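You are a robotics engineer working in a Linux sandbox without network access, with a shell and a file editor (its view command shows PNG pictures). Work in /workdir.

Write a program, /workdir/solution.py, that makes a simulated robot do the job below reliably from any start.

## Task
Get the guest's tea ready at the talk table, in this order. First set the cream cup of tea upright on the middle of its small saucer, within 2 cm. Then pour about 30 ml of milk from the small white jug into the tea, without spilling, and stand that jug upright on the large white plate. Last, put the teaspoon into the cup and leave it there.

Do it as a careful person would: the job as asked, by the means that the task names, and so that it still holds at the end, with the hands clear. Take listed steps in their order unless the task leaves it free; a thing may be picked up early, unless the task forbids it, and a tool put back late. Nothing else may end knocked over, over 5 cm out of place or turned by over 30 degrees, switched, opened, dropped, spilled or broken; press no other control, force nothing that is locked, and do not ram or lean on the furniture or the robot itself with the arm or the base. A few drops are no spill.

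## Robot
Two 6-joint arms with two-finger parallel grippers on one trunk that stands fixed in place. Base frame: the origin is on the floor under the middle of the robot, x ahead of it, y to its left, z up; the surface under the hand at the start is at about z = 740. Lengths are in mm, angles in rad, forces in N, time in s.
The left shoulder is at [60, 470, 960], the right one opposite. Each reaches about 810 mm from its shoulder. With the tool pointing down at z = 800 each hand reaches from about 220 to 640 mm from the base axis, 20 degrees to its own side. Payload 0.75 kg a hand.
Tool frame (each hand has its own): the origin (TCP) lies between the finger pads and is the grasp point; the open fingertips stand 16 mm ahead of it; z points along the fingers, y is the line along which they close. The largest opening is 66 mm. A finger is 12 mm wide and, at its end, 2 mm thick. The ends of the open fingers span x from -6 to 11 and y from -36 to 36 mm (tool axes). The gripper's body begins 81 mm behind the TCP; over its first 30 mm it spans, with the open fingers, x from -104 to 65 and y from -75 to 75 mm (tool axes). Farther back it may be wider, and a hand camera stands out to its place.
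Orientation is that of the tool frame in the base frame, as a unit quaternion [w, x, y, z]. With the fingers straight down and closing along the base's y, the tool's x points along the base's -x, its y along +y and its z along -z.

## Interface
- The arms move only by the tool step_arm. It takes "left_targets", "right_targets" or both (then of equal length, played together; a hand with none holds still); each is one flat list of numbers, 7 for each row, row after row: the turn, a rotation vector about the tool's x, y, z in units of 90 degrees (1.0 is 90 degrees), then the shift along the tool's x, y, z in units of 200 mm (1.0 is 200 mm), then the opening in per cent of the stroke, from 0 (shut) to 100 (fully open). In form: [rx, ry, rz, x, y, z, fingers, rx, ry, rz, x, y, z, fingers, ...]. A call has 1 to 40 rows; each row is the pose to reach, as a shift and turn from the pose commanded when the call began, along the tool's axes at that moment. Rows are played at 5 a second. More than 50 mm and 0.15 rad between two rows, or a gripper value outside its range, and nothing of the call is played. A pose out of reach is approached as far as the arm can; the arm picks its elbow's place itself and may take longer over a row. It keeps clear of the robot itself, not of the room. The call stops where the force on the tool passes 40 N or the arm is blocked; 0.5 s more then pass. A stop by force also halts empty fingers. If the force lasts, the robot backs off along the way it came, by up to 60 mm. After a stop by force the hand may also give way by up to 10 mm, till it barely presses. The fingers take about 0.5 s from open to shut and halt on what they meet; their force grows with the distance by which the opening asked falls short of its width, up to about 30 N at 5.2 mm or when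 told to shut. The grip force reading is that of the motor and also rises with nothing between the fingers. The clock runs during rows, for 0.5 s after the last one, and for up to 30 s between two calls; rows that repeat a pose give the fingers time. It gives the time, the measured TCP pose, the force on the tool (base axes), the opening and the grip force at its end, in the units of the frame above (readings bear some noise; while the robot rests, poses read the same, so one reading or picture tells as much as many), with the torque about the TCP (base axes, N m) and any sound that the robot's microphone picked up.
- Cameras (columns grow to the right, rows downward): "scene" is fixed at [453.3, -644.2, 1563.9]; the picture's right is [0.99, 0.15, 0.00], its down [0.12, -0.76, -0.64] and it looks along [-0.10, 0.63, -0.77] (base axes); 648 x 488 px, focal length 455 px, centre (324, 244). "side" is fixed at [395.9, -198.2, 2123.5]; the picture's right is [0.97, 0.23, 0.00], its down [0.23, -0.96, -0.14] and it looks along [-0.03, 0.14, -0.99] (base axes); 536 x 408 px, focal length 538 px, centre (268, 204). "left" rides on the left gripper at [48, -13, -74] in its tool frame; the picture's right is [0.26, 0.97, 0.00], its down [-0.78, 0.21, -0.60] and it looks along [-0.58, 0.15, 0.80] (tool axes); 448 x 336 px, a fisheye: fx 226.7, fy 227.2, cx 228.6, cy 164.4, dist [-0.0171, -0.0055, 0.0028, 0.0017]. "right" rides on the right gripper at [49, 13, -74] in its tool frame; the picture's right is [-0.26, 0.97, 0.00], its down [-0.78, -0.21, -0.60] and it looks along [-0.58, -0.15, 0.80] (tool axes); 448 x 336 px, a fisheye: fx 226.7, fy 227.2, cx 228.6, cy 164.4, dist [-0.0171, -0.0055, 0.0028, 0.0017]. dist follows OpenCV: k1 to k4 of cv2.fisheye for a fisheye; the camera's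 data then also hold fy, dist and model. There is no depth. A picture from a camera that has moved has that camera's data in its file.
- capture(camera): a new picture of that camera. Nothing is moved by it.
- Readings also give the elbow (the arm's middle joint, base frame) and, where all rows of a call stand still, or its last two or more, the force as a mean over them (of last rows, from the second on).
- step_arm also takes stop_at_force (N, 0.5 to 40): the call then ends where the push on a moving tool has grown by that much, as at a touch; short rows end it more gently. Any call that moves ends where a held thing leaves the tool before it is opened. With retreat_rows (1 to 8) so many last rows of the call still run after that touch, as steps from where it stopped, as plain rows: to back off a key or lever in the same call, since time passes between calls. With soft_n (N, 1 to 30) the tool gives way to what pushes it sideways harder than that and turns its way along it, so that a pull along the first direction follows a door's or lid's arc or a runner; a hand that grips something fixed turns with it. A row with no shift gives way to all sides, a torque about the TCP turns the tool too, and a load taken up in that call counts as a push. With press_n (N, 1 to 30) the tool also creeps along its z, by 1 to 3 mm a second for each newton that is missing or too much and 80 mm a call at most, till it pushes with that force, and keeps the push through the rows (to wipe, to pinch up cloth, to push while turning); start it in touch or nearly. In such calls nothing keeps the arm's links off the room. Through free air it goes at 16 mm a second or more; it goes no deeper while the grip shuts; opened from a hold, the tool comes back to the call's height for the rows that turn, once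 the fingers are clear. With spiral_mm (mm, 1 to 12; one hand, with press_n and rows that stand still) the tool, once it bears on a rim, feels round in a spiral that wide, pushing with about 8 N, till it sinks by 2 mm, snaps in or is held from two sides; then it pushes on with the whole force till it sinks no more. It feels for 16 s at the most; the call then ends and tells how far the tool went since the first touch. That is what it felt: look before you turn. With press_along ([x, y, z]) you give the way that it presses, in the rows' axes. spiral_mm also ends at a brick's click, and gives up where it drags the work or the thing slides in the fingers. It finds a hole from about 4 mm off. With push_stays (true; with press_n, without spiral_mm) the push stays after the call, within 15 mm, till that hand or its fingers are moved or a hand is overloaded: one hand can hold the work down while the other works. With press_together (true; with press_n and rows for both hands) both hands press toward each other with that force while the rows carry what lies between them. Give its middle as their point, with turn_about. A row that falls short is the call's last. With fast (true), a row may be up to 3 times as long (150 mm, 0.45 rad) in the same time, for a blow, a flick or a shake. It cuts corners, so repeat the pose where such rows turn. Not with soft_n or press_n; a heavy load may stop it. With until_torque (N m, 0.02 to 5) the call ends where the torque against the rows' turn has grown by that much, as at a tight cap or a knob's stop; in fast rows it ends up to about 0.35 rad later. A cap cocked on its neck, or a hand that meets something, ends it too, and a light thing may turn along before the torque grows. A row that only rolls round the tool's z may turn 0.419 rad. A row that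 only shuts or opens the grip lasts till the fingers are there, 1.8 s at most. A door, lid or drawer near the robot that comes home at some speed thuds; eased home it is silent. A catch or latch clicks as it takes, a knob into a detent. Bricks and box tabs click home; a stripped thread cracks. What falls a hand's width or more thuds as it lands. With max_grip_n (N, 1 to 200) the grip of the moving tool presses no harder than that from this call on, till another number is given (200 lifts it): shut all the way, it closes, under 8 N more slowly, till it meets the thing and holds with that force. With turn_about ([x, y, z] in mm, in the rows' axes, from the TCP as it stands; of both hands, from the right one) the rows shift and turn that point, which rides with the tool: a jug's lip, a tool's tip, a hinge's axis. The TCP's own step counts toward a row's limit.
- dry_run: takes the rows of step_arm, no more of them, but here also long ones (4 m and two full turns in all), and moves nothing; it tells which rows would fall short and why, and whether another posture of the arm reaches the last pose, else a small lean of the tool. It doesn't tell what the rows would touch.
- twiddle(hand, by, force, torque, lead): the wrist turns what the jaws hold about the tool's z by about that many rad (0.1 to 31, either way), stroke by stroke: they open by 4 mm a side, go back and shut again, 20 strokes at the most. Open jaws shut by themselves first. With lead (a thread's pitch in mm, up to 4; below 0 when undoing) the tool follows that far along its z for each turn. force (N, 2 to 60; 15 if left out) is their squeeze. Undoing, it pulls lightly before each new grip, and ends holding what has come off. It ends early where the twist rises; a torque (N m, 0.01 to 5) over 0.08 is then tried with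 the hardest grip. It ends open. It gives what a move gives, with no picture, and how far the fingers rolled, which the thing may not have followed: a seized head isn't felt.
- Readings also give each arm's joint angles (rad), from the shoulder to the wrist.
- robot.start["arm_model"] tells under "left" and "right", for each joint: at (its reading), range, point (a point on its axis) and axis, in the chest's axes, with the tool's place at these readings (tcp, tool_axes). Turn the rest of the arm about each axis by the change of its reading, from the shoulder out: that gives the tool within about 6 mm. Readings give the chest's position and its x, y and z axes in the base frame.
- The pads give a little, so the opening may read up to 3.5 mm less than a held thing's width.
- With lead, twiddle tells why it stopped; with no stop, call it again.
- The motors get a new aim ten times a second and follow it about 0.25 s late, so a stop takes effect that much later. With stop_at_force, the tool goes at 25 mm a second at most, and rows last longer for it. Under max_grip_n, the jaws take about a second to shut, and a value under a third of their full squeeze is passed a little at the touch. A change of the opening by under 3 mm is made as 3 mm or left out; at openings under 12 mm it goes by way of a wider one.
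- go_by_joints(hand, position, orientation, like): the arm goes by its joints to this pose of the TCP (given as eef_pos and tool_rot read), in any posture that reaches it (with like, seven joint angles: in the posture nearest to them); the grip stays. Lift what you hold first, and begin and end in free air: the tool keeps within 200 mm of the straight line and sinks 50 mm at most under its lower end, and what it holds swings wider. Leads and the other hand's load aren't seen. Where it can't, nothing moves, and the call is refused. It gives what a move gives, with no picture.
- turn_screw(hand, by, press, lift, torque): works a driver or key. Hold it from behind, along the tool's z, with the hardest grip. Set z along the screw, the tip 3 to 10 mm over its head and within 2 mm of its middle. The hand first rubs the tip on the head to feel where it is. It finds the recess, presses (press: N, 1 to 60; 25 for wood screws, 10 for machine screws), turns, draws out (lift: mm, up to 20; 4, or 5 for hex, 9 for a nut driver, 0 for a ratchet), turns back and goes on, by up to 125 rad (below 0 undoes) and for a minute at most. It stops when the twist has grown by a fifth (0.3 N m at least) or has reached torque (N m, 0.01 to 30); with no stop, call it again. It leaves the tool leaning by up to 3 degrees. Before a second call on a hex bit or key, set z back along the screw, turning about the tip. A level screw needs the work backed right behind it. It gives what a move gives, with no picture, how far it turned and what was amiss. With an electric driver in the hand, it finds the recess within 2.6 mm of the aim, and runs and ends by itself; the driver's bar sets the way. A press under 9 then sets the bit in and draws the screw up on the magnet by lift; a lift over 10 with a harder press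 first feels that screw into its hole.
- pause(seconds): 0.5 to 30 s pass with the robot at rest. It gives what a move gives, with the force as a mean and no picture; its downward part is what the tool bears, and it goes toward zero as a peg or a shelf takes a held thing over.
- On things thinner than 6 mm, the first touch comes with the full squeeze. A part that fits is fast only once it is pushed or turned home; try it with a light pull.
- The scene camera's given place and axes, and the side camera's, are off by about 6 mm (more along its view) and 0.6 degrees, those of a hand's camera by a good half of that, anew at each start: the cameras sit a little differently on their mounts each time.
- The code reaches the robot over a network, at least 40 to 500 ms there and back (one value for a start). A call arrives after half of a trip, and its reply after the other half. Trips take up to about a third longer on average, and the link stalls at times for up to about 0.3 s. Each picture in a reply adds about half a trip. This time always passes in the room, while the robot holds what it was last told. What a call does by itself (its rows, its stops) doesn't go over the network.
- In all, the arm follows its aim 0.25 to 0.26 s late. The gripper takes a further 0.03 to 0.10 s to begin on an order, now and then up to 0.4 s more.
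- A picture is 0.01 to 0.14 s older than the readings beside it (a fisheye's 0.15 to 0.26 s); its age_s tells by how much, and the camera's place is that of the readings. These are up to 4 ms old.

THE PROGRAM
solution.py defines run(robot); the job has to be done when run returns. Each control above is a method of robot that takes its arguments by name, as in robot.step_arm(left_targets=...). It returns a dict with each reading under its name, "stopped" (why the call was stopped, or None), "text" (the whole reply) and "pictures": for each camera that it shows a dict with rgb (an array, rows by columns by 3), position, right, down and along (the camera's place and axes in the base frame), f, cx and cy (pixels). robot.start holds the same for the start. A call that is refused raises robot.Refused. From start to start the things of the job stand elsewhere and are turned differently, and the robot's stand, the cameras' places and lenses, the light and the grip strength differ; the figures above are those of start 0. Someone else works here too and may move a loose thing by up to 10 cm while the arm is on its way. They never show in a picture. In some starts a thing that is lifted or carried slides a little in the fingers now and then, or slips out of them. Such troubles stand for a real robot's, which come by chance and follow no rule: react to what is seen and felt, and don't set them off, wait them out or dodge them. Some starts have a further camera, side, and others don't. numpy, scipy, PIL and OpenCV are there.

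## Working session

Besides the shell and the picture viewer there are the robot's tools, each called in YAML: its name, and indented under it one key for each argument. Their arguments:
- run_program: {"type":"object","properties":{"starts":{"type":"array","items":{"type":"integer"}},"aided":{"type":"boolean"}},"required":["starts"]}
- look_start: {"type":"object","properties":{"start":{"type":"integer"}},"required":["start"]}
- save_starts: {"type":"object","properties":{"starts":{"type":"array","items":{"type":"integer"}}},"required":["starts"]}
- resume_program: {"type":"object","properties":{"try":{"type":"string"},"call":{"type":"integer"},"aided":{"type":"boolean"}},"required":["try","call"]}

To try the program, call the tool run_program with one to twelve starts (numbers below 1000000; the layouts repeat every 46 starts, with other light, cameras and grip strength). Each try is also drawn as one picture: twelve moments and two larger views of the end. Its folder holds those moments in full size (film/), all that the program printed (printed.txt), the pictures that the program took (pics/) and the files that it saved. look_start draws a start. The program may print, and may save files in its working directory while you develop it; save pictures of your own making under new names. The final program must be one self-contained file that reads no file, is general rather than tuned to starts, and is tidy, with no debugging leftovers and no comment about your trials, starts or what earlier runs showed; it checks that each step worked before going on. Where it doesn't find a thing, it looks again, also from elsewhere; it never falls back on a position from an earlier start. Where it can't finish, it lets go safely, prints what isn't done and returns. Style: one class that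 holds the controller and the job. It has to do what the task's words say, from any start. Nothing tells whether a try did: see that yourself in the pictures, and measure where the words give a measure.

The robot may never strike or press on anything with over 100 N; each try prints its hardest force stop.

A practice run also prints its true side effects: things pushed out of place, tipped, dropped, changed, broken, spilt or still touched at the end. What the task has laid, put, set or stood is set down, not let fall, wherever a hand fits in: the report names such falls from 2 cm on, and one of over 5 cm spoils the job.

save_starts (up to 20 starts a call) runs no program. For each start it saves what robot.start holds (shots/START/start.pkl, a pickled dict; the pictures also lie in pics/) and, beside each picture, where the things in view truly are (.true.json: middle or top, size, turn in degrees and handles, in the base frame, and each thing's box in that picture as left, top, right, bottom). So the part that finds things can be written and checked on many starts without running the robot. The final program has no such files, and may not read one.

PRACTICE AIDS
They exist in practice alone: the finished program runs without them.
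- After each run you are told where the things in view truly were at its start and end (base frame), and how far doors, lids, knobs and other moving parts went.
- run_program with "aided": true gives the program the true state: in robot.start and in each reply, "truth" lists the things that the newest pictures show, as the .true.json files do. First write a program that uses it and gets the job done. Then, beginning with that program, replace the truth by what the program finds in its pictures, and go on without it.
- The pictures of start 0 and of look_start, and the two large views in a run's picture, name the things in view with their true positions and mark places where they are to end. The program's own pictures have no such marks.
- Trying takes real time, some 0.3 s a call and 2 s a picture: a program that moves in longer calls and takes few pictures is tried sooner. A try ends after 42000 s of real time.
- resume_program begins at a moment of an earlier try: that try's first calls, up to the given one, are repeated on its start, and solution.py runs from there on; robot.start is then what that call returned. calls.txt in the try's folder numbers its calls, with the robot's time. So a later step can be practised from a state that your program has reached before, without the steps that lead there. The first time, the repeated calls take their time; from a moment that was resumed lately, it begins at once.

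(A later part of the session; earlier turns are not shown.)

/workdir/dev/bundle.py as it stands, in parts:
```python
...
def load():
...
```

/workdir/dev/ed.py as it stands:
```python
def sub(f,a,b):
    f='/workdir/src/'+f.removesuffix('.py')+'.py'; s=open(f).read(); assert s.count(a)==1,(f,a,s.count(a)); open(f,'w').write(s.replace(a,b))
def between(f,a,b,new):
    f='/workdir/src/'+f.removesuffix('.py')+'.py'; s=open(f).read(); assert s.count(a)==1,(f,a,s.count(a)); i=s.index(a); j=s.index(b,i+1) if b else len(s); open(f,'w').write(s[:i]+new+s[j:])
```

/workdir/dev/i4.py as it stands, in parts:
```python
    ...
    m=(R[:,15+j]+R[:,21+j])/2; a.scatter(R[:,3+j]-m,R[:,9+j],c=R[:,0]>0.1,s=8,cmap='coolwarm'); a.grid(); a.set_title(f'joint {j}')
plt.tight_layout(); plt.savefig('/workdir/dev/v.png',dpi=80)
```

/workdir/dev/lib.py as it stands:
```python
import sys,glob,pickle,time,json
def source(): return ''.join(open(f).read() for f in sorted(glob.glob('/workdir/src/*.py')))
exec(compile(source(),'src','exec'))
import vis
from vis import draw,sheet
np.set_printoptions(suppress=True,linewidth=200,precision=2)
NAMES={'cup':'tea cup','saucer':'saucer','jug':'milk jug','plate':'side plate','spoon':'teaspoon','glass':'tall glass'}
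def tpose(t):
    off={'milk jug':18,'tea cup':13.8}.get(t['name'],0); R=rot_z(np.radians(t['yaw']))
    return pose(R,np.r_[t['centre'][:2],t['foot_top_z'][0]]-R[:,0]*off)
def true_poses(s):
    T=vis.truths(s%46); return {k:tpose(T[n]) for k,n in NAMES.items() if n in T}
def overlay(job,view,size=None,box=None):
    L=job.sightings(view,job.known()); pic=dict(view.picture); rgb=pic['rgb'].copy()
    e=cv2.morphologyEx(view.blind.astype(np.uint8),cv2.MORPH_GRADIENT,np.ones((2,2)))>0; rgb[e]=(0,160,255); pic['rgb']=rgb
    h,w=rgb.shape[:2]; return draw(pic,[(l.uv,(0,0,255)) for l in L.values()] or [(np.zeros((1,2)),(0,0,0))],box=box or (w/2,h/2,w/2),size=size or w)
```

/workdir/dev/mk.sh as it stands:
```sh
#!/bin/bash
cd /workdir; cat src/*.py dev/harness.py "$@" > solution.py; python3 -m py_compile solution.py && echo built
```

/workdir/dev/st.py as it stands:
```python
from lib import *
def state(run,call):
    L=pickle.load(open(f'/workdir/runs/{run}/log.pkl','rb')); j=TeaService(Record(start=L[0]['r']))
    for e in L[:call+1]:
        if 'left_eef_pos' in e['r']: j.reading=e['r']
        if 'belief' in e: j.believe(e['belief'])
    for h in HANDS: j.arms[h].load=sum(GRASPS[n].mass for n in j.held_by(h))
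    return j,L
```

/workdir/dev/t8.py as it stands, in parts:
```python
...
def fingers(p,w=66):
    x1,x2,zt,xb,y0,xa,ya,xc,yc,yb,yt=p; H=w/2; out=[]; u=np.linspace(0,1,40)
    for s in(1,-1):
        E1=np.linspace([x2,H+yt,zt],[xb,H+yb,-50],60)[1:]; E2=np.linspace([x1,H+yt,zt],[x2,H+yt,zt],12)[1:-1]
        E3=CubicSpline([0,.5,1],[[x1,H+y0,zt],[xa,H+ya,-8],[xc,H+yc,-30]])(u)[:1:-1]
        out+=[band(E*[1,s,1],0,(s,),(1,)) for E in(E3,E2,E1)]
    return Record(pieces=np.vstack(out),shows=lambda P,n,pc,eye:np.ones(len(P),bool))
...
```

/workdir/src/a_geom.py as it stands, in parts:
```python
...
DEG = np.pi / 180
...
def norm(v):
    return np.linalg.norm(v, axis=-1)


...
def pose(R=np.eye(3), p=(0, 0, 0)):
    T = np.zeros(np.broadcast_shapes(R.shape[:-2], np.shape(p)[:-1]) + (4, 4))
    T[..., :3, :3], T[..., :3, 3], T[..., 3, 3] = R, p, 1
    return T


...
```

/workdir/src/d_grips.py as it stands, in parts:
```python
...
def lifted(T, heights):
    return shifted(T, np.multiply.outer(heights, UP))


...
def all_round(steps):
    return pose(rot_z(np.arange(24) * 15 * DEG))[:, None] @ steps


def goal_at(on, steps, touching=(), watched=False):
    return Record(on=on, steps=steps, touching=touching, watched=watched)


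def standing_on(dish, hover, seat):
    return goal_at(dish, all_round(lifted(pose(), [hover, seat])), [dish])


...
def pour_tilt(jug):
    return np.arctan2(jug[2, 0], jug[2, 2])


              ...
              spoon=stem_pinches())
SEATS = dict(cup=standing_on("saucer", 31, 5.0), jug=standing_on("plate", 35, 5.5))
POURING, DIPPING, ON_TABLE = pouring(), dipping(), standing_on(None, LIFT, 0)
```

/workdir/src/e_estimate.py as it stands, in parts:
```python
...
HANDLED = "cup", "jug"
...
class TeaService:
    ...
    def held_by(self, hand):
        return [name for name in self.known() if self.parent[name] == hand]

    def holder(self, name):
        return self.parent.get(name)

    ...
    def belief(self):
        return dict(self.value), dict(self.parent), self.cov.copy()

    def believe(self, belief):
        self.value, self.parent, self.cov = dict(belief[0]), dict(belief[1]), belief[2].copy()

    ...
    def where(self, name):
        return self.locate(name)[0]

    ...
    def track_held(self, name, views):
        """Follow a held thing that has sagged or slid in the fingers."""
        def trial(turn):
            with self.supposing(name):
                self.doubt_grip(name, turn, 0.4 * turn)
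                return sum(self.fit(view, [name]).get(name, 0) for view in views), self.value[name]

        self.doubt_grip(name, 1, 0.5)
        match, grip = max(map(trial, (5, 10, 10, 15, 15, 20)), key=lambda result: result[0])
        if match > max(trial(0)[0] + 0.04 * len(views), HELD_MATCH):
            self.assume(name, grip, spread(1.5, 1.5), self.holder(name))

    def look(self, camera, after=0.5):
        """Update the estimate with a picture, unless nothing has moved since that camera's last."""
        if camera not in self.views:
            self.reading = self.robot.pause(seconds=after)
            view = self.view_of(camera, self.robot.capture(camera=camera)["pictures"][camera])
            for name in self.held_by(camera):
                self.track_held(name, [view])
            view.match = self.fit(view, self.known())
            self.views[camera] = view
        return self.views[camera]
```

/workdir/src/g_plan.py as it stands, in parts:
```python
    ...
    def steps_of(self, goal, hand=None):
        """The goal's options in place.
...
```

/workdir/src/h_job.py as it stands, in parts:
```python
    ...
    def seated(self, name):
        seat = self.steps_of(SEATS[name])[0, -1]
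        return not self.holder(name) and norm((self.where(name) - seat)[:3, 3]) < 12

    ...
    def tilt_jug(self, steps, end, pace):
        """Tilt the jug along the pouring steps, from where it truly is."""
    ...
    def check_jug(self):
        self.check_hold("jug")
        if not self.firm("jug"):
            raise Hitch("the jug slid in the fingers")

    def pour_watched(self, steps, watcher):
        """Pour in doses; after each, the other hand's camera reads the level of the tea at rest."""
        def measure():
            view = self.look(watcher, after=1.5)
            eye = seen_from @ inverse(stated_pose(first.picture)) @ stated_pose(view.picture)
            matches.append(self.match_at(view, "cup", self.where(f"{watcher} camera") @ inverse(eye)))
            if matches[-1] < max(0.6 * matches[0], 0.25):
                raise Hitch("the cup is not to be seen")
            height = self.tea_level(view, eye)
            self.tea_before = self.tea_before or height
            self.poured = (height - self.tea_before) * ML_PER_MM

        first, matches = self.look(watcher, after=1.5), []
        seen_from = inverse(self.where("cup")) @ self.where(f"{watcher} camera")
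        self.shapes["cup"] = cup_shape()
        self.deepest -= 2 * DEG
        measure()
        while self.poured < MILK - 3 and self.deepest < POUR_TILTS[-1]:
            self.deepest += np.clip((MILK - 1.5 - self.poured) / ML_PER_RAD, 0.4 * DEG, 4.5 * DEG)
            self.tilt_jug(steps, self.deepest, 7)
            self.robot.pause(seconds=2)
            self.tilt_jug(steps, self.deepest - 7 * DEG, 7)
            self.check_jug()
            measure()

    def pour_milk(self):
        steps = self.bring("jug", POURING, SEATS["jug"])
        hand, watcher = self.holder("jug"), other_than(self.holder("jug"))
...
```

```bash
cd /workdir && cat > /tmp/e.py <<'E'
import sys; sys.path.insert(0,'/workdir/dev')
from ed import *
sub('e_estimate','''            for name in self.held_by(camera):
                self.track_held(name, [view])''','''            for name in set(self.held_by(camera)) & set(HANDLED):
                self.track_held(name, [view])''')
sub('e_estimate','"""Follow a held thing that has sagged or slid in the fingers."""','"""Follow a held vessel that has sagged or slid in the fingers."""')
sub('h_job','''        return not self.holder(name) and norm((self.where(name) - seat)[:3, 3]) < 12''','''        return not self.holder(name) and norm((self.where(name) - seat)[:3, 3]) < OFF_SEAT[name]''')
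sub('d_grips','''POURING, DIPPING, ON_TABLE =''','''OFF_SEAT = dict(cup=12.0, jug=30.0)
POURING, DIPPING, ON_TABLE =''')
E
python3 /tmp/e.py
for r in runs/0{26,27,30,31}_*; do echo -n "$(basename $r): "; grep " TEA " $r/trace.txt | awk '{printf "%s@%s ", substr($4,3), substr($5,5)}'; echo; done
```

```text
026_start10: 
026_start11: 0.0@33.7 0.9@41.5 10.7@46.6 23.5@49.0 29.2@50.6 26.9@27.5 25.1@47.9 25.5@49.8 26.4@48.9 31.3@50.5 
026_start13: 
026_start14: 0.0@26.3 0.1@41.2 -1.6@45.7 -0.6@50.0 16.6@52.5 37.0@57.5 
026_start2: 0.0@26.6 
026_start26: 
026_start3: 0.0@33.8 1.1@41.8 0.8@46.3 5.8@51.0 26.7@54.8 33.0@54.8 
026_start5: 
026_start6: 
026_start8: 0.0@34.1 1.8@43.7 1.8@45.6 2.1@50.4 20.7@55.0 30.4@56.3 
027_start10: 0.0@32.0 -2.1@41.5 -2.9@46.0 -3.5@50.7 18.9@55.1 24.6@56.4 31.8@57.6 
027_start13: 0.0@38.7 0.9@41.3 3.9@45.5 22.7@49.6 27.9@50.6 
027_start2: 0.0@33.1 0.3@34.6 -1.2@43.6 14.7@48.5 23.4@50.8 29.4@51.7 
027_start26: 0.0@33.9 -0.3@41.5 3.5@45.7 22.1@49.8 27.5@50.6 
027_start5: 
027_start6: 0.0@31.4 2.9@41.2 4.2@46.0 20.2@50.0 29.2@51.6 
030_start11: 0.0@33.9 1.9@40.7 11.5@46.0 24.5@48.8 27.2@49.1 
030_start13: 0.0@32.1 0.2@44.0 7.0@46.2 19.9@46.5 30.0@50.8 
030_start15: 0.0@33.8 -0.1@41.4 5.0@45.5 17.1@48.7 27.9@51.0 
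030_start2: 0.0@34.1 0.4@45.2 -0.6@46.0 10.6@51.0 23.2@53.2 28.5@54.1 
030_start5: 0.0@34.6 -0.7@41.8 -0.7@46.8 12.6@50.9 22.9@53.3 31.6@54.5 
030_start7: 0.0@33.5 
031_start63: 0.0@34.1 0.9@41.8 0.6@45.7 0.5@50.1 18.6@53.3 28.5@55.9 
031_start64: 0.0@35.3 0.7@41.9 -0.6@46.6 -1.3@50.5 17.4@52.1 33.6@56.8 
031_start65: 0.0@33.5 0.9@40.9 9.5@46.1 23.3@48.9 29.0@49.3 
031_start67: 0.0@34.1 -0.4@41.0 -0.6@45.9 -0.1@50.0 8.7@54.0 29.9@58.0 
031_start68: 0.0@33.7 1.7@41.1 2.8@45.8 4.0@50.2 20.0@53.0 27.3@54.8 
031_start7: 0.0@34.5 0.1@41.8 0.7@45.4 1.1@50.0 12.3@54.8 28.8@57.1 
```

```bash
cd /workdir && grep -E "TEA|check_hold|measure" runs/031_start64/trace.txt | awk '/TEA/{f=1} f' | sed -E 's/ (cup|sau|pla|gla|spo)[0-9]+//g' | head -17 | cut -c1-150; cat > dev/p4.py <<'E'
import sys
from st import *
for run in sys.argv[1:]:
    j,L=state(run,0); o=[]
    for i,e in enumerate(L):
        if 'left_eef_pos' in e['r']: j.reading=e['r']
        if 'belief' in e: j.believe(e['belief'])
        if e['call']=='pause' and e['args']['seconds']==2:
            nb=[x for x in L[i:] if 'belief' in x]; a=pour_tilt(j.where('jug'))/DEG
            tr=[t['tilt'] for t in e['r'].get('truth',[]) if t['name']=='milk jug']
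            b=j.belief(); j.believe(nb[2]['belief']); c=pour_tilt(j.where('jug'))/DEG if j.holder('jug') else 0; j.believe(b)
            o.append(f"{a:.1f}>{c:.1f} T{tr}")
    print(run,' | '.join(o))
E
cd dev; export OMP_NUM_THREADS=1; python3 p4.py 031_start64 031_start67 031_start63 031_start7 030_start5 030_start13
```

```text
195 TEA 44.57 ml0.0 tilt35.3 far247 el44 t362.1
202 right check_hold jug40 | jug [ 504.6 -106.4  871. ] y-30 t42.1 | d[0.6 2.6 0. ] y-30 t41 w5.2
204 left measure jug50 | jug [ 504.3 -106.1  870.4] y-30 t41.9 | d[-0.7  2.9 -0.6] y-31 t41 w65.9
204 TEA 44.72 ml0.7 tilt41.9 far245 el44 t383.1
211 right check_hold jug38 | jug [ 503.2 -106.2  872.5] y-30 t46.8 | d[0.2 1.8 0.5] y-30 t45 w5.2
213 left measure jug54 | jug [ 503.5 -105.7  873.1] y-30 t46.6 | d[0.5 2.3 0.1] y-30 t45 w65.9
213 TEA 44.45 ml-0.6 tilt46.6 far244 el44 t403.7
220 right check_hold jug36 | jug [ 501.3 -105.8  874.1] y-30 t50.9 | d[0.3 1.2 1.1] y-30 t50 w5.0
222 left measure jug56 | jug [ 500.5 -105.9  872.4] y-30 t50.5 | d[-0.5  1.1 -0.6] y-30 t50 w65.9
222 TEA 44.30 ml-1.3 tilt50.5 far243 el44 t424.4
229 right check_hold jug45 | jug [498.5 -99.6 876.5] y-31 t52.1 | d[-1.5  3.4  1.5] y-30 t54 w5.0
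231 left measure jug42 | jug [ 498.4 -100.1  875.3] y-31 t52.1 | d[-1.6  2.9  0.3] y-30 t54 w65.9
231 TEA 48.27 ml17.4 tilt52.1 far243 el44 t445.0
238 right check_hold jug47 | jug [ 499.7 -101.8  877. ] y-30 t56.8 | d[-1.3  3.2  1. ] y-29 t59 w5.0
240 left measure jug44 | jug [ 499.9 -102.1  876.3] y-30 t56.8 | d[-1.1  2.9  0.3] y-29 t59 w65.9
240 TEA 51.72 ml33.6 tilt56.8 far243 el44 t464.7
248 right check_hold jug45 | jug [ 475.5 -190.1  817.2] y-30 t1.1 | d[0.5 1.9 0.2] y-29 t2 w5.0
031_start64 49.2>48.6 T[48] | 53.7>53.4 T[52] | 58.2>57.6 T[57] | 62.9>59.8 T[62] | 63.9>63.7 T[66]
031_start67 48.5>48.4 T[49] | 52.9>52.9 T[53] | 57.6>57.6 T[58] | 61.9>60.9 T[62] | 65.1>65.0 T[66]
031_start63 48.7>48.8 T[48] | 52.9>52.7 T[52] | 57.1>57.0 T[56] | 61.5>60.6 T[61] | 63.4>63.3 T[63]
031_start7 49.5>48.9 T[48] | 53.8>52.9 T[52] | 58.0>57.0 T[56] | 62.2>61.4 T[61] | 65.1>64.6 T[64]
030_start5 48.7>48.7 T[48] | 53.9>53.8 T[53] | 58.4>58.4 T[58] | 60.8>60.7 T[60] | 62.0>61.9 T[61]
030_start13 48.8>50.9 T[51] | 53.3>53.2 T[53] | 56.4>53.4 T[56] | 57.8>57.8 T[58]
```

```bash
cd /workdir && cat > /tmp/e.py <<'E'
import sys; sys.path.insert(0,'/workdir/dev')
from ed import *
sub('h_job','''            self.tilt_jug(steps, self.deepest - 7 * DEG, 7)
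            self.check_jug()
            measure()
''','''            self.tilt_jug(steps, self.deepest - 7 * DEG, 7)
            believed = pour_tilt(self.where("jug"))
            self.check_jug()
            measure()
            self.deepest += pour_tilt(self.where("jug")) - believed
''')
sub('h_job','''"""Pour in doses; after each, the other hand's camera reads the level of the tea at rest."""''','''"""Pour in doses; after each, the other hand's camera reads the level of the tea at rest.

        Each dose turns the hand a little beyond the last, whatever is learnt of the grip between.
        """''')
E
python3 /tmp/e.py; cp -r src old/src_032; dev/mk.sh; export OMP_NUM_THREADS=1; cd dev; timeout 500 python3 dry.py "[0]" "[0]" | tail -5
```

```text
built
0 0 cup:l60 jug:r70 watch250/25 m0.22 side45 spoon:r90 top41 q1.15 M11.8 n55 251s cpu16 
```

run_program:
  starts: [69,70,71,73,74,75]
  aided: true

```text
start 69: the program ran to its end; ended at 592 s after 294 calls; force stops 0; side effects: none; picture: runs/032_start69/film.png
truly, at the start (base frame, mm): tea cup middle [424.0, 151.0, 777.0], turned -90.0 degrees; saucer middle [440.0, -22.0, 751.0], turned -10.0 degrees; milk jug middle [577.0, -297.0, 790.0], turned -137.0 degrees; side plate middle [344.0, -246.0, 750.0], turned -95.0 degrees; teaspoon middle [308.0, 78.0, 747.0], turned 79.0 degrees
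truly, at the end (base frame, mm): tea cup middle [455.0, -28.0, 782.0], turned -30.0 degrees; saucer middle [440.0, -22.0, 751.0], turned -10.0 degrees; milk jug middle [363.0, -245.0, 796.0], turned 1.0 degrees; side plate middle [344.0, -246.0, 750.0], turned -95.0 degrees; teaspoon middle [444.0, -52.0, 807.0], turned 91.0 degrees; flyer middle [323.0, -563.0, 760.0], its own corners [[272.0, -457.0, 760.0], [269.0, -667.0, 760.0], [374.0, -669.0, 760.0], [377.0, -459.0, 760.0]], 100% lying open; flyer middle [335.0, -566.0, 760.0], its own corners [[280.0, -462.0, 760.0], [285.0, -672.0, 760.0], [390.0, -670.0, 760.0], [385.0, -460.0, 760.0]], 100% lying open; banded flyer bundle middle [317.0, -562.0, 750.0], turned -90.0 degrees; paint pot lid middle [511.0, -681.0, 969.0], turned -96.0 degrees; paint pot lid middle [463.0, -757.0, 969.0], turned -110.0 degrees; paint pot middle [511.0, -681.0, 937.0], turned -96.0 degrees; linen colour leaf middle [329.0, 543.0, 742.0], turned to -0.0 degrees (shut 0.0, open 360.0); oat milk colour leaf middle [322.0, 526.0, 741.0], turned to -0.0 degrees (shut 0.0, open 360.0); butter colour leaf middle [342.0, 558.0, 742.0], turned to -0.0 degrees (shut 0.0, open 360.0); ivory colour leaf middle [320.0, 507.0, 741.0], turned to -0.0 degrees (shut 0.0, open 360.0); paint pot middle [463.0, -757.0, 937.0], turned -110.0 degrees
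truly, parts that move: oat milk colour leaf turns from 0 (shut) to 360 (open) degrees: -0 at the start, -0 to -0 on the way, -0 at the end; linen colour leaf turns from 0 (shut) to 360 (open) degrees: -0 at the start, -0 to -0 on the way, -0 at the end; ivory colour leaf turns from 0 (shut) to 360 (open) degrees: -0 at the start, -0 to -0 on the way, -0 at the end; butter colour leaf turns from 0 (shut) to 360 (open) degrees: -0 at the start, -0 to -0 on the way, -0 at the end; almond colour leaf turns from 0 (shut) to 360 (open) degrees: -0 at the start, -0 to -0 on the way, -0 at the end; shell colour leaf turns from 0 (shut) to 360 (open) degrees: -0 at the start, -0 to -0 on the way, -0 at the end; pearl colour leaf turns from 0 (shut) to 360 (open) degrees: 0 at the start, 0 to 0 on the way, 0 at the end; mixed whites fan deck cover turns from 0 (shut) to 360 (open) degrees: 0 at the start, 0 to 0 on the way, 0 at the end
poured 32.4 real 1788s cpu 111s

start 70: the program ran to its end; ended at 1003 s after 493 calls; force stops 0; side effects: none; picture: runs/032_start70/film.png
truly, at the start (base frame, mm): tea cup middle [335.0, 214.0, 777.0], turned -90.0 degrees; saucer middle [534.0, 154.0, 751.0], turned -119.0 degrees; milk jug middle [635.0, -251.0, 790.0], turned 25.0 degrees; side plate middle [420.0, -188.0, 750.0], turned -176.0 degrees; teaspoon middle [353.0, 66.0, 747.0], turned 26.0 degrees; mixed whites fan deck cover middle [407.0, 465.0, 747.0], turned to 0.0 degrees (shut 0.0, open 360.0); salt colour leaf middle [407.0, 465.0, 747.0], turned to 0.0 degrees (shut 0.0, open 360.0); snow colour leaf middle [407.0, 465.0, 746.0], turned to 0.0 degrees (shut 0.0, open 360.0); chalk colour leaf middle [407.0, 465.0, 744.0], turned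 to 0.0 degrees (shut 0.0, open 360.0); almond colour leaf middle [407.0, 465.0, 743.0], turned to 0.0 degrees (shut 0.0, open 360.0); oat milk colour leaf middle [407.0, 465.0, 742.0], turned to 0.0 degrees (shut 0.0, open 360.0); mixed whites fan deck middle [407.0, 465.0, 745.0], turned -180.0 degrees; paper colour leaf middle [524.0, 401.0, 743.0], turned to 0.0 degrees (shut 0.0, open 360.0); dove colour leaf middle [536.0, 388.0, 742.0], turned to 0.0 degrees (shut 0.0, open 360.0); cool whites fan deck cover middle [517.0, 418.0, 743.0], turned to 0.0 degrees (shut 0.0, open 360.0); mist colour leaf middle [550.0, 378.0, 742.0], turned to 0.0 degrees (shut 0.0, open 360.0)
truly, at the end (base frame, mm): tea cup middle [520.0, 156.0, 782.0], turned 165.0 degrees; saucer middle [534.0, 154.0, 751.0], turned -119.0 degrees; milk jug middle [413.0, -172.0, 796.0], turned 133.0 degrees; side plate middle [420.0, -188.0, 750.0], turned -176.0 degrees; teaspoon middle [542.0, 127.0, 805.0], turned 106.0 degrees; flyer middle [373.0, -513.0, 760.0], its own corners [[322.0, -407.0, 760.0], [319.0, -617.0, 760.0], [424.0, -619.0, 760.0], [427.0, -409.0, 760.0]], 100% lying open; paint pot lid middle [513.0, -707.0, 969.0], turned -110.0 degrees; flyer middle [385.0, -516.0, 760.0], its own corners [[330.0, -412.0, 760.0], [335.0, -622.0, 760.0], [440.0, -620.0, 760.0], [435.0, -410.0, 760.0]], 100% lying open; banded flyer bundle middle [367.0, -512.0, 750.0], turned -89.0 degrees; ivory colour leaf middle [370.0, 557.0, 741.0], turned to -0.0 degrees (shut 0.0, open 360.0); oat milk colour leaf middle [372.0, 576.0, 741.0], turned to -0.0 degrees (shut 0.0, open 360.0); paint pot middle [513.0, -707.0, 937.0], turned -110.0 degrees; linen colour leaf middle [379.0, 593.0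, 742.0], turned to -0.0 degrees (shut 0.0, open 360.0); paint pot lid middle [561.0, -631.0, 969.0], turned -96.0 degrees; butter colour leaf middle [392.0, 608.0, 742.0], turned to -0.0 degrees (shut 0.0, open 360.0); paint pot lid middle [490.0, -743.0, 889.0], turned -98.0 degrees
truly, parts that move: mixed whites fan deck cover turns from 0 (shut) to 360 (open) degrees: 0 at the start, 0 to 0 on the way, 0 at the end; salt colour leaf turns from 0 (shut) to 360 (open) degrees: 0 at the start, 0 to 0 on the way, 0 at the end; snow colour leaf turns from 0 (shut) to 360 (open) degrees: 0 at the start, 0 to 0 on the way, -0 at the end; chalk colour leaf turns from 0 (shut) to 360 (open) degrees: 0 at the start, 0 to 0 on the way, 0 at the end; almond colour leaf turns from 0 (shut) to 360 (open) degrees: 0 at the start, 0 to 0 on the way, -0 at the end; oat milk colour leaf turns from 0 (shut) to 360 (open) degrees: 0 at the start, 0 to 0 on the way, -0 at the end; paper colour leaf turns from 0 (shut) to 360 (open) degrees: 0 at the start, 0 to 0 on the way, 0 at the end; dove colour leaf turns from 0 (shut) to 360 (open) degrees: 0 at the start, 0 to 0 on the way, 0 at the end
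poured 29.8 real 2344s cpu 259s

start 71: the program ran to its end; ended at 681 s after 349 calls; force stops 0; side effects: none; picture: runs/032_start71/film.png
truly, at the start (base frame, mm): tea cup middle [259.0, 144.0, 777.0], turned -90.0 degrees; saucer middle [405.0, -29.0, 751.0], turned 179.0 degrees; milk jug middle [475.0, -178.0, 790.0], turned -104.0 degrees; side plate middle [310.0, -250.0, 750.0], turned -90.0 degrees; teaspoon middle [243.0, -65.0, 747.0], turned 124.0 degrees; tall glass middle [646.0, -136.0, 815.0], turned -90.0 degrees; dove colour leaf middle [436.0, 338.0, 742.0], turned to 0.0 degrees (shut 0.0, open 360.0); mist colour leaf middle [450.0, 328.0, 742.0], turned to 0.0 degrees (shut 0.0, open 360.0); paper colour leaf middle [424.0, 351.0, 743.0], turned to 0.0 degrees (shut 0.0, open 360.0); salt colour leaf middle [466.0, 323.0, 742.0], turned to 0.0 degrees (shut 0.0, open 360.0); cool whites fan deck cover middle [417.0, 368.0, 743.0], turned to 0.0 degrees (shut 0.0, open 360.0); mixed whites fan deck cover middle [307.0, 415.0, 747.0], turned to 0.0 degrees (shut 0.0, open 360.0); cool whites fan deck middle [417.0, 368.0, 743.0], turned -165.0 degrees; mixed whites fan deck middle [307.0, 415.0, 745.0], turned -180.0 degrees; cloud colour leaf middle [483.0, 322.0, 741.0], turned to 0.0 degrees (shut 0.0, open 360.0)
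truly, at the end (base frame, mm): tea cup middle [416.0, -39.0, 782.0], turned -45.0 degrees; saucer middle [405.0, -29.0, 751.0], turned 179.0 degrees; milk jug middle [326.0, -240.0, 796.0], turned 30.0 degrees; side plate middle [310.0, -250.0, 750.0], turned -90.0 degrees; teaspoon middle [437.0, -22.0, 808.0], turned -169.0 degrees; paint pot lid middle [461.0, -681.0, 969.0], turned -96.0 degrees; paint pot lid middle [413.0, -757.0, 969.0], turned -110.0 degrees; paint pot middle [461.0, -681.0, 937.0], turned -96.0 degrees; paint pot middle [413.0, -757.0, 937.0], turned -110.0 degrees; flyer middle [273.0, -563.0, 760.0], its own corners [[222.0, -457.0, 760.0], [219.0, -667.0, 760.0], [324.0, -669.0, 760.0], [327.0, -459.0, 760.0]], 100% lying open; flyer middle [285.0, -566.0, 760.0], its own corners [[230.0, -462.0, 760.0], [235.0, -672.0, 760.0], [340.0, -670.0, 760.0], [335.0, -460.0, 760.0]], 100% lying open; paint pot lid middle [436.0, -722.0, 889.0], turned -109.0 degrees; paint pot lid middle [479.0, -651.0, 889.0], turned -92.0 degrees; banded flyer bundle middle [267.0, -562.0, 750.0], turned -89.0 degrees; paint pot lid middle [390.0, -793.0, 889.0], turned -98.0 degrees; paint pot middle [436.0, -722.0, 858.0], turned -109.0 degrees
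truly, parts that move: dove colour leaf turns from 0 (shut) to 360 (open) degrees: 0 at the start, 0 to 0 on the way, 0 at the end; mist colour leaf turns from 0 (shut) to 360 (open) degrees: 0 at the start, 0 to 0 on the way, 0 at the end; paper colour leaf turns from 0 (shut) to 360 (open) degrees: 0 at the start, 0 to 0 on the way, 0 at the end; salt colour leaf turns from 0 (shut) to 360 (open) degrees: 0 at the start, 0 to 0 on the way, 0 at the end; cool whites fan deck cover turns from 0 (shut) to 360 (open) degrees: 0 at the start, 0 to 0 on the way, 0 at the end; mixed whites fan deck cover turns from 0 (shut) to 360 (open) degrees: 0 at the start, 0 to 0 on the way, 0 at the end; cloud colour leaf turns from 0 (shut) to 360 (open) degrees: 0 at the start, 0 to 0 on the way, 0 at the end; linen colour leaf turns from 0 (shut) to 360 (open) degrees: -0 at the start, -0 to -0 on the way, -0 at the end
HITCH 288 the right arm stopped: stopped in row 6 (right hand): the held thing left the tool; the commanded pose is now the measured one
poured 32.2 real 1835s cpu 119s

start 73: the program ran to its end; ended at 1004 s after 456 calls; force stops 0; side effects: none; picture: runs/032_start73/film.png
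truly, at the start (base frame, mm): tea cup middle [364.0, 173.0, 777.0], turned -90.0 degrees; saucer middle [508.0, 56.0, 751.0], turned 171.0 degrees; milk jug middle [533.0, -214.0, 790.0], turned 19.0 degrees; side plate middle [287.0, -223.0, 750.0], turned 86.0 degrees; teaspoon middle [301.0, 20.0, 747.0], turned -15.0 degrees; mist colour leaf middle [450.0, 378.0, 742.0], turned to 0.0 degrees (shut 0.0, open 360.0); salt colour leaf middle [466.0, 373.0, 742.0], turned to 0.0 degrees (shut 0.0, open 360.0); dove colour leaf middle [436.0, 388.0, 742.0], turned to 0.0 degrees (shut 0.0, open 360.0); cloud colour leaf middle [483.0, 372.0, 741.0], turned to 0.0 degrees (shut 0.0, open 360.0); paper colour leaf middle [424.0, 401.0, 743.0], turned to 0.0 degrees (shut 0.0, open 360.0); frost colour leaf middle [500.0, 377.0, 741.0], turned to -0.0 degrees (shut 0.0, open 360.0); cool whites fan deck cover middle [417.0, 418.0, 743.0], turned to 0.0 degrees (shut 0.0, open 360.0); cool whites fan deck middle [417.0, 418.0, 743.0], turned -165.0 degrees; snow colour leaf middle [515.0, 385.0, 741.0], turned to -0.0 degrees (shut 0.0, open 360.0); salt colour leaf middle [307.0, 465.0, 747.0], turned to 0.0 degrees (shut 0.0, open 360.0); mixed whites fan deck cover middle [307.0, 465.0, 747.0], turned to 0.0 degrees (shut 0.0, open 360.0)
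truly, at the end (base frame, mm): tea cup middle [513.0, 42.0, 782.0], turned -75.0 degrees; saucer middle [508.0, 56.0, 751.0], turned 171.0 degrees; milk jug middle [306.0, -225.0, 796.0], turned -15.0 degrees; side plate middle [287.0, -223.0, 750.0], turned 86.0 degrees; teaspoon middle [518.0, 28.0, 806.0], turned 105.0 degrees; paint pot lid middle [413.0, -707.0, 969.0], turned -110.0 degrees; paint pot lid middle [461.0, -631.0, 969.0], turned -96.0 degrees; paint pot middle [413.0, -707.0, 937.0], turned -110.0 degrees; paint pot middle [461.0, -631.0, 937.0], turned -96.0 degrees; paint pot lid middle [436.0, -672.0, 889.0], turned -109.0 degrees; paint pot lid middle [479.0, -601.0, 889.0], turned -92.0 degrees; paint pot lid middle [390.0, -743.0, 889.0], turned -98.0 degrees; flyer middle [273.0, -513.0, 760.0], its own corners [[222.0, -407.0, 760.0], [219.0, -617.0, 760.0], [324.0, -619.0, 760.0], [327.0, -409.0, 760.0]], 100% lying open; flyer middle [285.0, -516.0, 760.0], its own corners [[230.0, -412.0, 760.0], [235.0, -622.0, 760.0], [340.0, -620.0, 760.0], [335.0, -410.0, 760.0]], 100% lying open; paint pot middle [436.0, -672.0, 858.0], turned -109.0 degrees; banded flyer bundle middle [267.0, -512.0, 750.0], turned -89.0 degrees
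truly, parts that move: mist colour leaf turns from 0 (shut) to 360 (open) degrees: 0 at the start, 0 to 0 on the way, 0 at the end; salt colour leaf turns from 0 (shut) to 360 (open) degrees: 0 at the start, 0 to 0 on the way, 0 at the end; dove colour leaf turns from 0 (shut) to 360 (open) degrees: 0 at the start, 0 to 0 on the way, 0 at the end; cloud colour leaf turns from 0 (shut) to 360 (open) degrees: 0 at the start, 0 to 0 on the way, 0 at the end; paper colour leaf turns from 0 (shut) to 360 (open) degrees: 0 at the start, 0 to 0 on the way, 0 at the end; frost colour leaf turns from 0 (shut) to 360 (open) degrees: -0 at the start, -0 to -0 on the way, -0 at the end; cool whites fan deck cover turns from 0 (shut) to 360 (open) degrees: 0 at the start, 0 to 0 on the way, 0 at the end; snow colour leaf turns from 0 (shut) to 360 (open) degrees: -0 at the start, -0 to -0 on the way, -0 at the end
poured 27.3 real 2369s cpu 173s

start 74: the program ran to its end; ended at 722 s after 333 calls; force stops 0; side effects: none; picture: runs/032_start74/film.png
truly, at the start (base frame, mm): tea cup middle [337.0, 149.0, 777.0], turned -90.0 degrees; saucer middle [498.0, -32.0, 751.0], turned -177.0 degrees; milk jug middle [541.0, -316.0, 790.0], turned 11.0 degrees; side plate middle [335.0, -315.0, 750.0], turned 3.0 degrees; teaspoon middle [236.0, 41.0, 747.0], turned 98.0 degrees; dove colour leaf middle [436.0, 288.0, 742.0], turned to 0.0 degrees (shut 0.0, open 360.0); paper colour leaf middle [424.0, 301.0, 743.0], turned to 0.0 degrees (shut 0.0, open 360.0); tall glass middle [646.0, -186.0, 815.0], turned -90.0 degrees; mist colour leaf middle [450.0, 278.0, 742.0], turned to 0.0 degrees (shut 0.0, open 360.0); cool whites fan deck cover middle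 [417.0, 318.0, 743.0], turned to 0.0 degrees (shut 0.0, open 360.0); salt colour leaf middle [466.0, 273.0, 742.0], turned to 0.0 degrees (shut 0.0, open 360.0); cool whites fan deck middle [417.0, 318.0, 743.0], turned -165.0 degrees; mixed whites fan deck cover middle [307.0, 365.0, 747.0], turned to 0.0 degrees (shut 0.0, open 360.0); chalk colour leaf middle [307.0, 364.0, 744.0], turned to 0.0 degrees (shut 0.0, open 360.0); almond colour leaf middle [307.0, 364.0, 743.0], turned to 0.0 degrees (shut 0.0, open 360.0); oat milk colour leaf middle [307.0, 364.0, 742.0], turned to 0.0 degrees (shut 0.0, open 360.0)
truly, at the end (base frame, mm): tea cup middle [492.0, -21.0, 782.0], turned 118.0 degrees; saucer middle [498.0, -32.0, 751.0], turned -177.0 degrees; milk jug middle [351.0, -322.0, 796.0], turned -31.0 degrees; side plate middle [335.0, -315.0, 750.0], turned 3.0 degrees; teaspoon middle [525.0, -27.0, 805.0], turned -169.0 degrees; paint pot lid middle [461.0, -731.0, 969.0], turned -96.0 degrees; flyer middle [273.0, -613.0, 760.0], its own corners [[222.0, -507.0, 760.0], [219.0, -717.0, 760.0], [324.0, -719.0, 760.0], [327.0, -509.0, 760.0]], 100% lying open; flyer middle [285.0, -616.0, 760.0], its own corners [[230.0, -512.0, 760.0], [235.0, -722.0, 760.0], [340.0, -720.0, 760.0], [335.0, -510.0, 760.0]], 100% lying open; paint pot middle [461.0, -731.0, 937.0], turned -96.0 degrees; banded flyer bundle middle [267.0, -612.0, 750.0], turned -90.0 degrees; butter colour leaf middle [292.0, 508.0, 742.0], turned to -0.0 degrees (shut 0.0, open 360.0); almond colour leaf middle [311.0, 519.0, 742.0], turned to -0.0 degrees (shut 0.0, open 360.0); linen colour leaf middle [279.0, 493.0, 742.0], turned to -0.0 degrees (shut 0.0, open 360.0); shell colour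 leaf middle [333.0, 523.0, 742.0], turned to -0.0 degrees (shut 0.0, open 360.0); paint pot lid middle [479.0, -701.0, 889.0], turned -92.0 degrees; oat milk colour leaf middle [272.0, 476.0, 741.0], turned to -0.0 degrees (shut 0.0, open 360.0)
truly, parts that move: dove colour leaf turns from 0 (shut) to 360 (open) degrees: 0 at the start, 0 to 0 on the way, 0 at the end; paper colour leaf turns from 0 (shut) to 360 (open) degrees: 0 at the start, 0 to 0 on the way, 0 at the end; mist colour leaf turns from 0 (shut) to 360 (open) degrees: 0 at the start, 0 to 0 on the way, 0 at the end; cool whites fan deck cover turns from 0 (shut) to 360 (open) degrees: 0 at the start, 0 to 0 on the way, 0 at the end; salt colour leaf turns from 0 (shut) to 360 (open) degrees: 0 at the start, 0 to 0 on the way, 0 at the end; mixed whites fan deck cover turns from 0 (shut) to 360 (open) degrees: 0 at the start, 0 to 0 on the way, 0 at the end; chalk colour leaf turns from 0 (shut) to 360 (open) degrees: 0 at the start, 0 to 0 on the way, 0 at the end; almond colour leaf turns from 0 (shut) to 360 (open) degrees: 0 at the start, 0 to 0 on the way, -0 at the end
poured 29.4 real 1726s cpu 108s

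start 75: the program ran to its end; ended at 683 s after 343 calls; force stops 0; side effects: none; picture: runs/032_start75/film.png
truly, at the start (base frame, mm): tea cup middle [302.0, 143.0, 777.0], turned -90.0 degrees; saucer middle [429.0, -84.0, 751.0], turned 77.0 degrees; milk jug middle [542.0, -278.0, 790.0], turned -60.0 degrees; side plate middle [333.0, -339.0, 750.0], turned 98.0 degrees; teaspoon middle [281.0, -123.0, 747.0], turned 96.0 degrees; tall glass middle [696.0, -186.0, 815.0], turned -90.0 degrees; mixed whites fan deck cover middle [357.0, 365.0, 747.0], turned to 0.0 degrees (shut 0.0, open 360.0); dove colour leaf middle [486.0, 288.0, 742.0], turned to 0.0 degrees (shut 0.0, open 360.0); paper colour leaf middle [474.0, 301.0, 743.0], turned to 0.0 degrees (shut 0.0, open 360.0); mixed whites fan deck middle [357.0, 365.0, 745.0], turned 180.0 degrees; mist colour leaf middle [500.0, 278.0, 742.0], turned to 0.0 degrees (shut 0.0, open 360.0); cool whites fan deck cover middle [467.0, 318.0, 743.0], turned to 0.0 degrees (shut 0.0, open 360.0); cool whites fan deck middle [467.0, 318.0, 743.0], turned -165.0 degrees; salt colour leaf middle [516.0, 273.0, 742.0], turned to 0.0 degrees (shut 0.0, open 360.0); cloud colour leaf middle [534.0, 272.0, 741.0], turned to 0.0 degrees (shut 0.0, open 360.0)
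truly, at the end (base frame, mm): tea cup middle [444.0, -89.0, 782.0], turned -15.0 degrees; saucer middle [429.0, -84.0, 751.0], turned 77.0 degrees; milk jug middle [339.0, -319.0, 796.0], turned 77.0 degrees; side plate middle [333.0, -339.0, 750.0], turned 98.0 degrees; teaspoon middle [460.0, -77.0, 807.0], turned -169.0 degrees; flyer middle [323.0, -613.0, 760.0], its own corners [[272.0, -507.0, 760.0], [269.0, -717.0, 760.0], [374.0, -719.0, 760.0], [377.0, -509.0, 760.0]], 100% lying open; flyer middle [335.0, -616.0, 760.0], its own corners [[280.0, -512.0, 760.0], [285.0, -722.0, 760.0], [390.0, -720.0, 760.0], [385.0, -510.0, 760.0]], 100% lying open; banded flyer bundle middle [317.0, -612.0, 750.0], turned -90.0 degrees; butter colour leaf middle [342.0, 508.0, 742.0], turned to -0.0 degrees (shut 0.0, open 360.0); linen colour leaf middle [329.0, 493.0, 742.0], turned to -0.0 degrees (shut 0.0, open 360.0); almond colour leaf middle [361.0, 519.0, 742.0], turned to -0.0 degrees (shut 0.0, open 360.0); oat milk colour leaf middle [322.0, 476.0, 741.0], turned to -0.0 degrees (shut 0.0, open 360.0); paint pot lid middle [511.0, -731.0, 969.0], turned -96.0 degrees; ivory colour leaf middle [320.0, 457.0, 741.0], turned to -0.0 degrees (shut 0.0, open 360.0); shell colour leaf middle [383.0, 523.0, 742.0], turned to -0.0 degrees (shut 0.0, open 360.0); paint pot middle [511.0, -731.0, 937.0], turned -96.0 degrees
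truly, parts that move: mixed whites fan deck cover turns from 0 (shut) to 360 (open) degrees: 0 at the start, 0 to 0 on the way, 0 at the end; dove colour leaf turns from 0 (shut) to 360 (open) degrees: 0 at the start, 0 to 0 on the way, 0 at the end; paper colour leaf turns from 0 (shut) to 360 (open) degrees: 0 at the start, 0 to 0 on the way, 0 at the end; mist colour leaf turns from 0 (shut) to 360 (open) degrees: 0 at the start, 0 to 0 on the way, 0 at the end; cool whites fan deck cover turns from 0 (shut) to 360 (open) degrees: 0 at the start, 0 to 0 on the way, 0 at the end; salt colour leaf turns from 0 (shut) to 360 (open) degrees: 0 at the start, 0 to 0 on the way, 0 at the end; cloud colour leaf turns from 0 (shut) to 360 (open) degrees: 0 at the start, 0 to 0 on the way, 0 at the end; butter colour leaf turns from 0 (shut) to 360 (open) degrees: -0 at the start, -0 to -0 on the way, -0 at the end
HITCH 119 the right arm stopped: stopped in row 9 (right hand): the held thing left the tool; the commanded pose is now the measured one
poured 28.9 real 1680s cpu 130s
```

```bash
cd /workdir; export OMP_NUM_THREADS=1; cat dev/m3.py; cd dev; python3 m3.py 032 | grep -v glass; cat > p5.py <<'E'
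import sys,glob,pickle,numpy as np
for r in sorted(sum([glob.glob(f'/workdir/runs/{a}_*') for a in sys.argv[1:]],[])):
    try: L=pickle.load(open(r+'/log.pkl','rb'))
    except Exception: continue
    T={}
    for e in L:
        for t in e['r'].get('truth') or []: T[t['name']]=t
    c,s,j,p,sp=[T[k] for k in('tea cup','saucer','milk jug','side plate','teaspoon')]
    lv=lambda t:np.array([np.cos(np.radians(t['yaw'])),np.sin(np.radians(t['yaw']))])
    d=np.array(c['centre'][:2])-s['centre'][:2]; e=np.array(j['centre'][:2])-p['centre'][:2]
    print(r.split('/')[-1],f"cup mid {np.hypot(*d):.1f} axis {np.hypot(*(d-13.8*lv(c))):.1f} tilt {c['tilt']} | jug axis {np.hypot(*(e-18*lv(j))):.1f} tilt {j['tilt']} | spoon tilt {sp['tilt']} z {sp['centre'][2]}")
E
python3 p5.py 027 030 031 032
```

```text
from lib import *
# m3.py RUN: every change of a thing's true place while it is not held
for d in sorted(glob.glob('/workdir/runs/'+sys.argv[1]+'*')):
    try: L=pickle.load(open(d+'/log.pkl','rb'))
    except FileNotFoundError: continue
    last={}; out=[]
    for i,e in enumerate(L):
        held=[n for n,h in e['belief'][1].items() if h and n in NAMES] if 'belief' in e else None
        if held is None and i: continue
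        for n in held or []: last.pop(n,None)
        for t in e['r'].get('truth') or []:
            n=next((k for k,v in NAMES.items() if v==t['name']),None)
            if not n or n in (held or []): continue
            c=np.array(t['centre'])
            if n in last and (norm(c-last[n][0])>2.5 or abs(wrap((t['yaw']-last[n][1])*DEG))>3*DEG): out.append(f"{n} {last[n][2]}-{i}({e.get('tag')}) {norm(c-last[n][0]):.0f}mm {wrap((t['yaw']-last[n][1])*DEG)/DEG:.0f}deg")
            last[n]=(c,t['yaw'],i)
    print(d[14:],'; '.join(out))
032_start69 
032_start70 
032_start71 
032_start73 
032_start74 
032_start75 jug 115-124(confirm) 5mm -2deg
027_start10 cup mid 13.0 axis 1.1 tilt 0 | jug axis 2.8 tilt 0 | spoon tilt 51 z 805.0
027_start13 cup mid 13.4 axis 0.9 tilt 0 | jug axis 5.5 tilt 0 | spoon tilt 52 z 806.0
027_start2 cup mid 19.0 axis 7.3 tilt 0 | jug axis 1.1 tilt 0 | spoon tilt 53 z 807.0
027_start26 cup mid 15.0 axis 1.6 tilt 0 | jug axis 3.7 tilt 0 | spoon tilt 54 z 807.0
027_start5 cup mid 243.4 axis 252.2 tilt 6 | jug axis 231.0 tilt 0 | spoon tilt 0 z 747.0
027_start6 cup mid 12.0 axis 2.9 tilt 0 | jug axis 2.7 tilt 0 | spoon tilt 52 z 807.0
030_start11 cup mid 16.3 axis 2.6 tilt 0 | jug axis 1.9 tilt 0 | spoon tilt 46 z 801.0
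030_start13 cup mid 11.7 axis 2.1 tilt 0 | jug axis 6.1 tilt 0 | spoon tilt 51 z 806.0
030_start15 cup mid 16.3 axis 2.6 tilt 0 | jug axis 6.3 tilt 0 | spoon tilt 49 z 802.0
030_start2 cup mid 17.1 axis 3.7 tilt 0 | jug axis 1.8 tilt 0 | spoon tilt 52 z 806.0
030_start5 cup mid 15.1 axis 2.3 tilt 0 | jug axis 3.3 tilt 0 | spoon tilt 55 z 808.0
030_start7 cup mid 9.8 axis 4.4 tilt 0 | jug axis 334.8 tilt 36 | spoon tilt 0 z 747.0
031_start63 cup mid 11.4 axis 2.7 tilt 0 | jug axis 12.2 tilt 0 | spoon tilt 46 z 801.0
031_start64 cup mid 15.2 axis 2.5 tilt 0 | jug axis 2.5 tilt 0 | spoon tilt 50 z 805.0
031_start65 cup mid 13.4 axis 2.5 tilt 0 | jug axis 3.3 tilt 0 | spoon tilt 51 z 805.0
031_start67 cup mid 12.6 axis 1.3 tilt 0 | jug axis 2.5 tilt 0 | spoon tilt 50 z 805.0
031_start68 cup mid 14.0 axis 0.2 tilt 0 | jug axis 4.1 tilt 0 | spoon tilt 50 z 805.0
031_start7 cup mid 12.2 axis 1.9 tilt 0 | jug axis 2.3 tilt 0 | spoon tilt 56 z 809.0
032_start69 cup mid 16.2 axis 3.2 tilt 0 | jug axis 1.2 tilt 0 | spoon tilt 54 z 807.0
032_start70 cup mid 14.1 axis 1.7 tilt 0 | jug axis 6.0 tilt 0 | spoon tilt 50 z 805.0
032_start71 cup mid 14.9 axis 1.3 tilt 0 | jug axis 1.1 tilt 0 | spoon tilt 54 z 808.0
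032_start73 cup mid 14.9 axis 1.6 tilt 0 | jug axis 3.1 tilt 0 | spoon tilt 51 z 806.0
032_start74 cup mid 12.5 axis 1.3 tilt 0 | jug axis 2.3 tilt 0 | spoon tilt 50 z 805.0
032_start75 cup mid 15.8 axis 2.2 tilt 0 | jug axis 3.1 tilt 0 | spoon tilt 53 z 807.0
```

View /workdir/runs/032_start75/film.png

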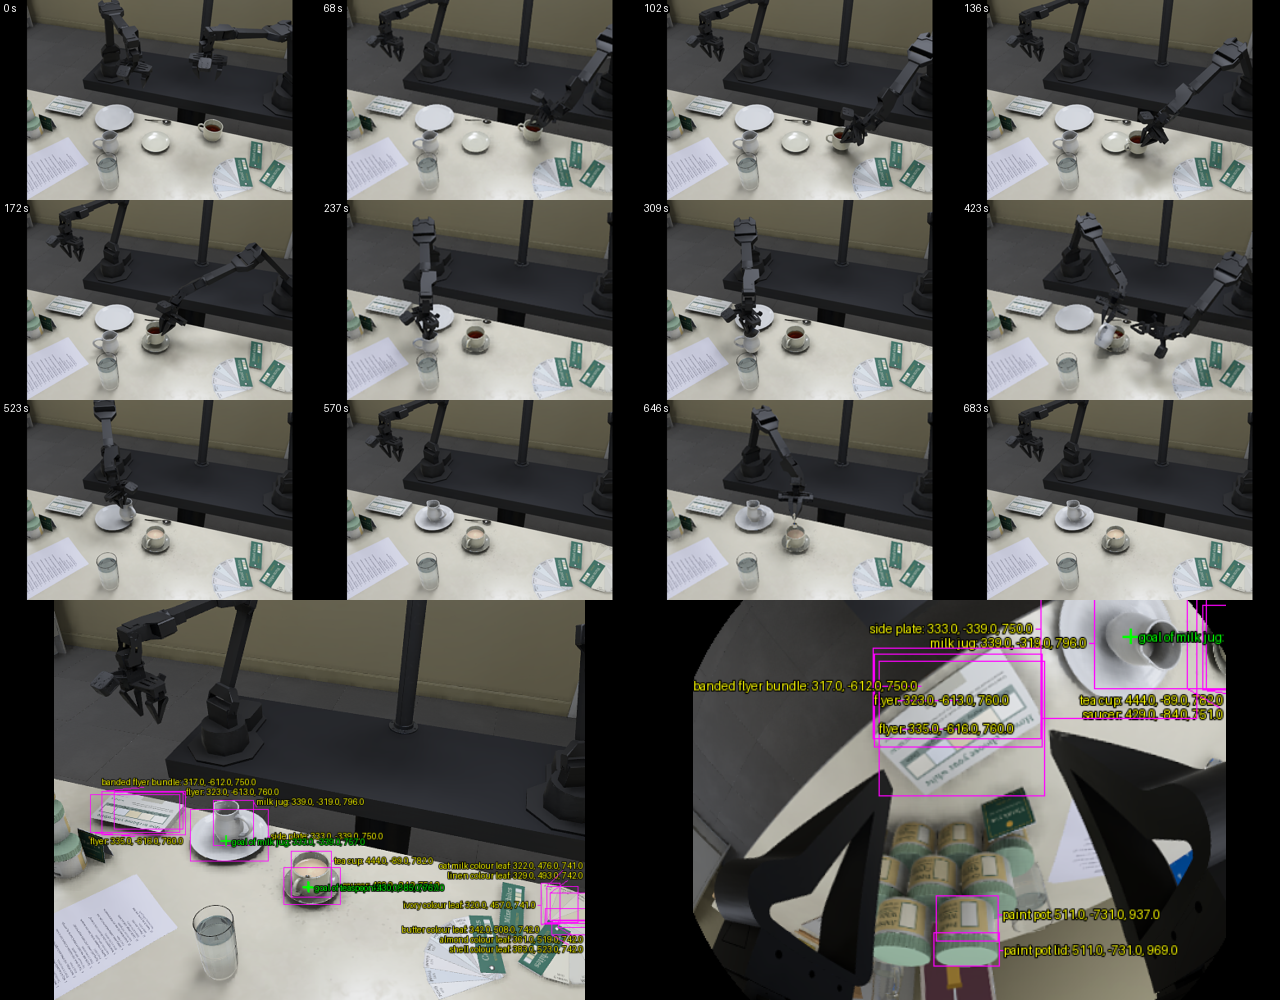

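```bash
cd /workdir && cat > /tmp/e.py <<'E'
import sys; sys.path.insert(0,'/workdir/dev')
from ed import *
sub('d_grips','''def standing_on(dish, hover, seat):
    return goal_at(dish, all_round(lifted(pose(), [hover, seat])), [dish])
''','''def standing_on(dish, hover, seat, for_handle=0.0):
    return goal_at(dish, all_round(lifted(pose(p=(-for_handle, 0, 0)), [hover, seat])), [dish])
''')
sub('d_grips','standing_on("saucer", 31, 5.0)','standing_on("saucer", 31, 5.0, 3.0)')
sub('h_job','''        seat = self.steps_of(SEATS[name])[0, -1]
        return not self.holder(name) and norm((self.where(name) - seat)[:3, 3]) < OFF_SEAT[name]''','''        off = norm((self.where(name) - self.where(SEATS[name].on))[:2, 3])
        return not self.holder(name) and off < OFF_SEAT[name]''')
E
python3 /tmp/e.py; cp -r src old/src_033; dev/mk.sh; export OMP_NUM_THREADS=1; cd dev; timeout 500 python3 dry.py "[0]" "[0]" | tail -5; cat ../runs/032_start75/trace.txt | grep -nE "HITCH|STOP|PICK|SOUND" | cut -c1-160
```

```text
built
0 0 cup:l60 jug:r70 watch250/25 m0.24 side45 spoon:r90 top38 q1.18 M11.7 n56 254s cpu20 
9:6 PICK cup left sector71 az-10 pitch50 xz-0.6 risk3
43:104 PICK jug right sector-56 az30 pitch80 xz-0.2 risk0
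47:118 STOP stopped in row 9 (right hand): the held thing left the tool; the commanded pose is now the measured one
48:118 HITCH the right arm stopped: stopped in row 9 (right hand): the held thing left the tool; the commanded pose is now the measured one
51:126 PICK jug right sector-56 az30 pitch80 xz-0.2 risk1
103:285 PICK spoon right sector180 az180 pitch90 xz-0.0 risk0
```

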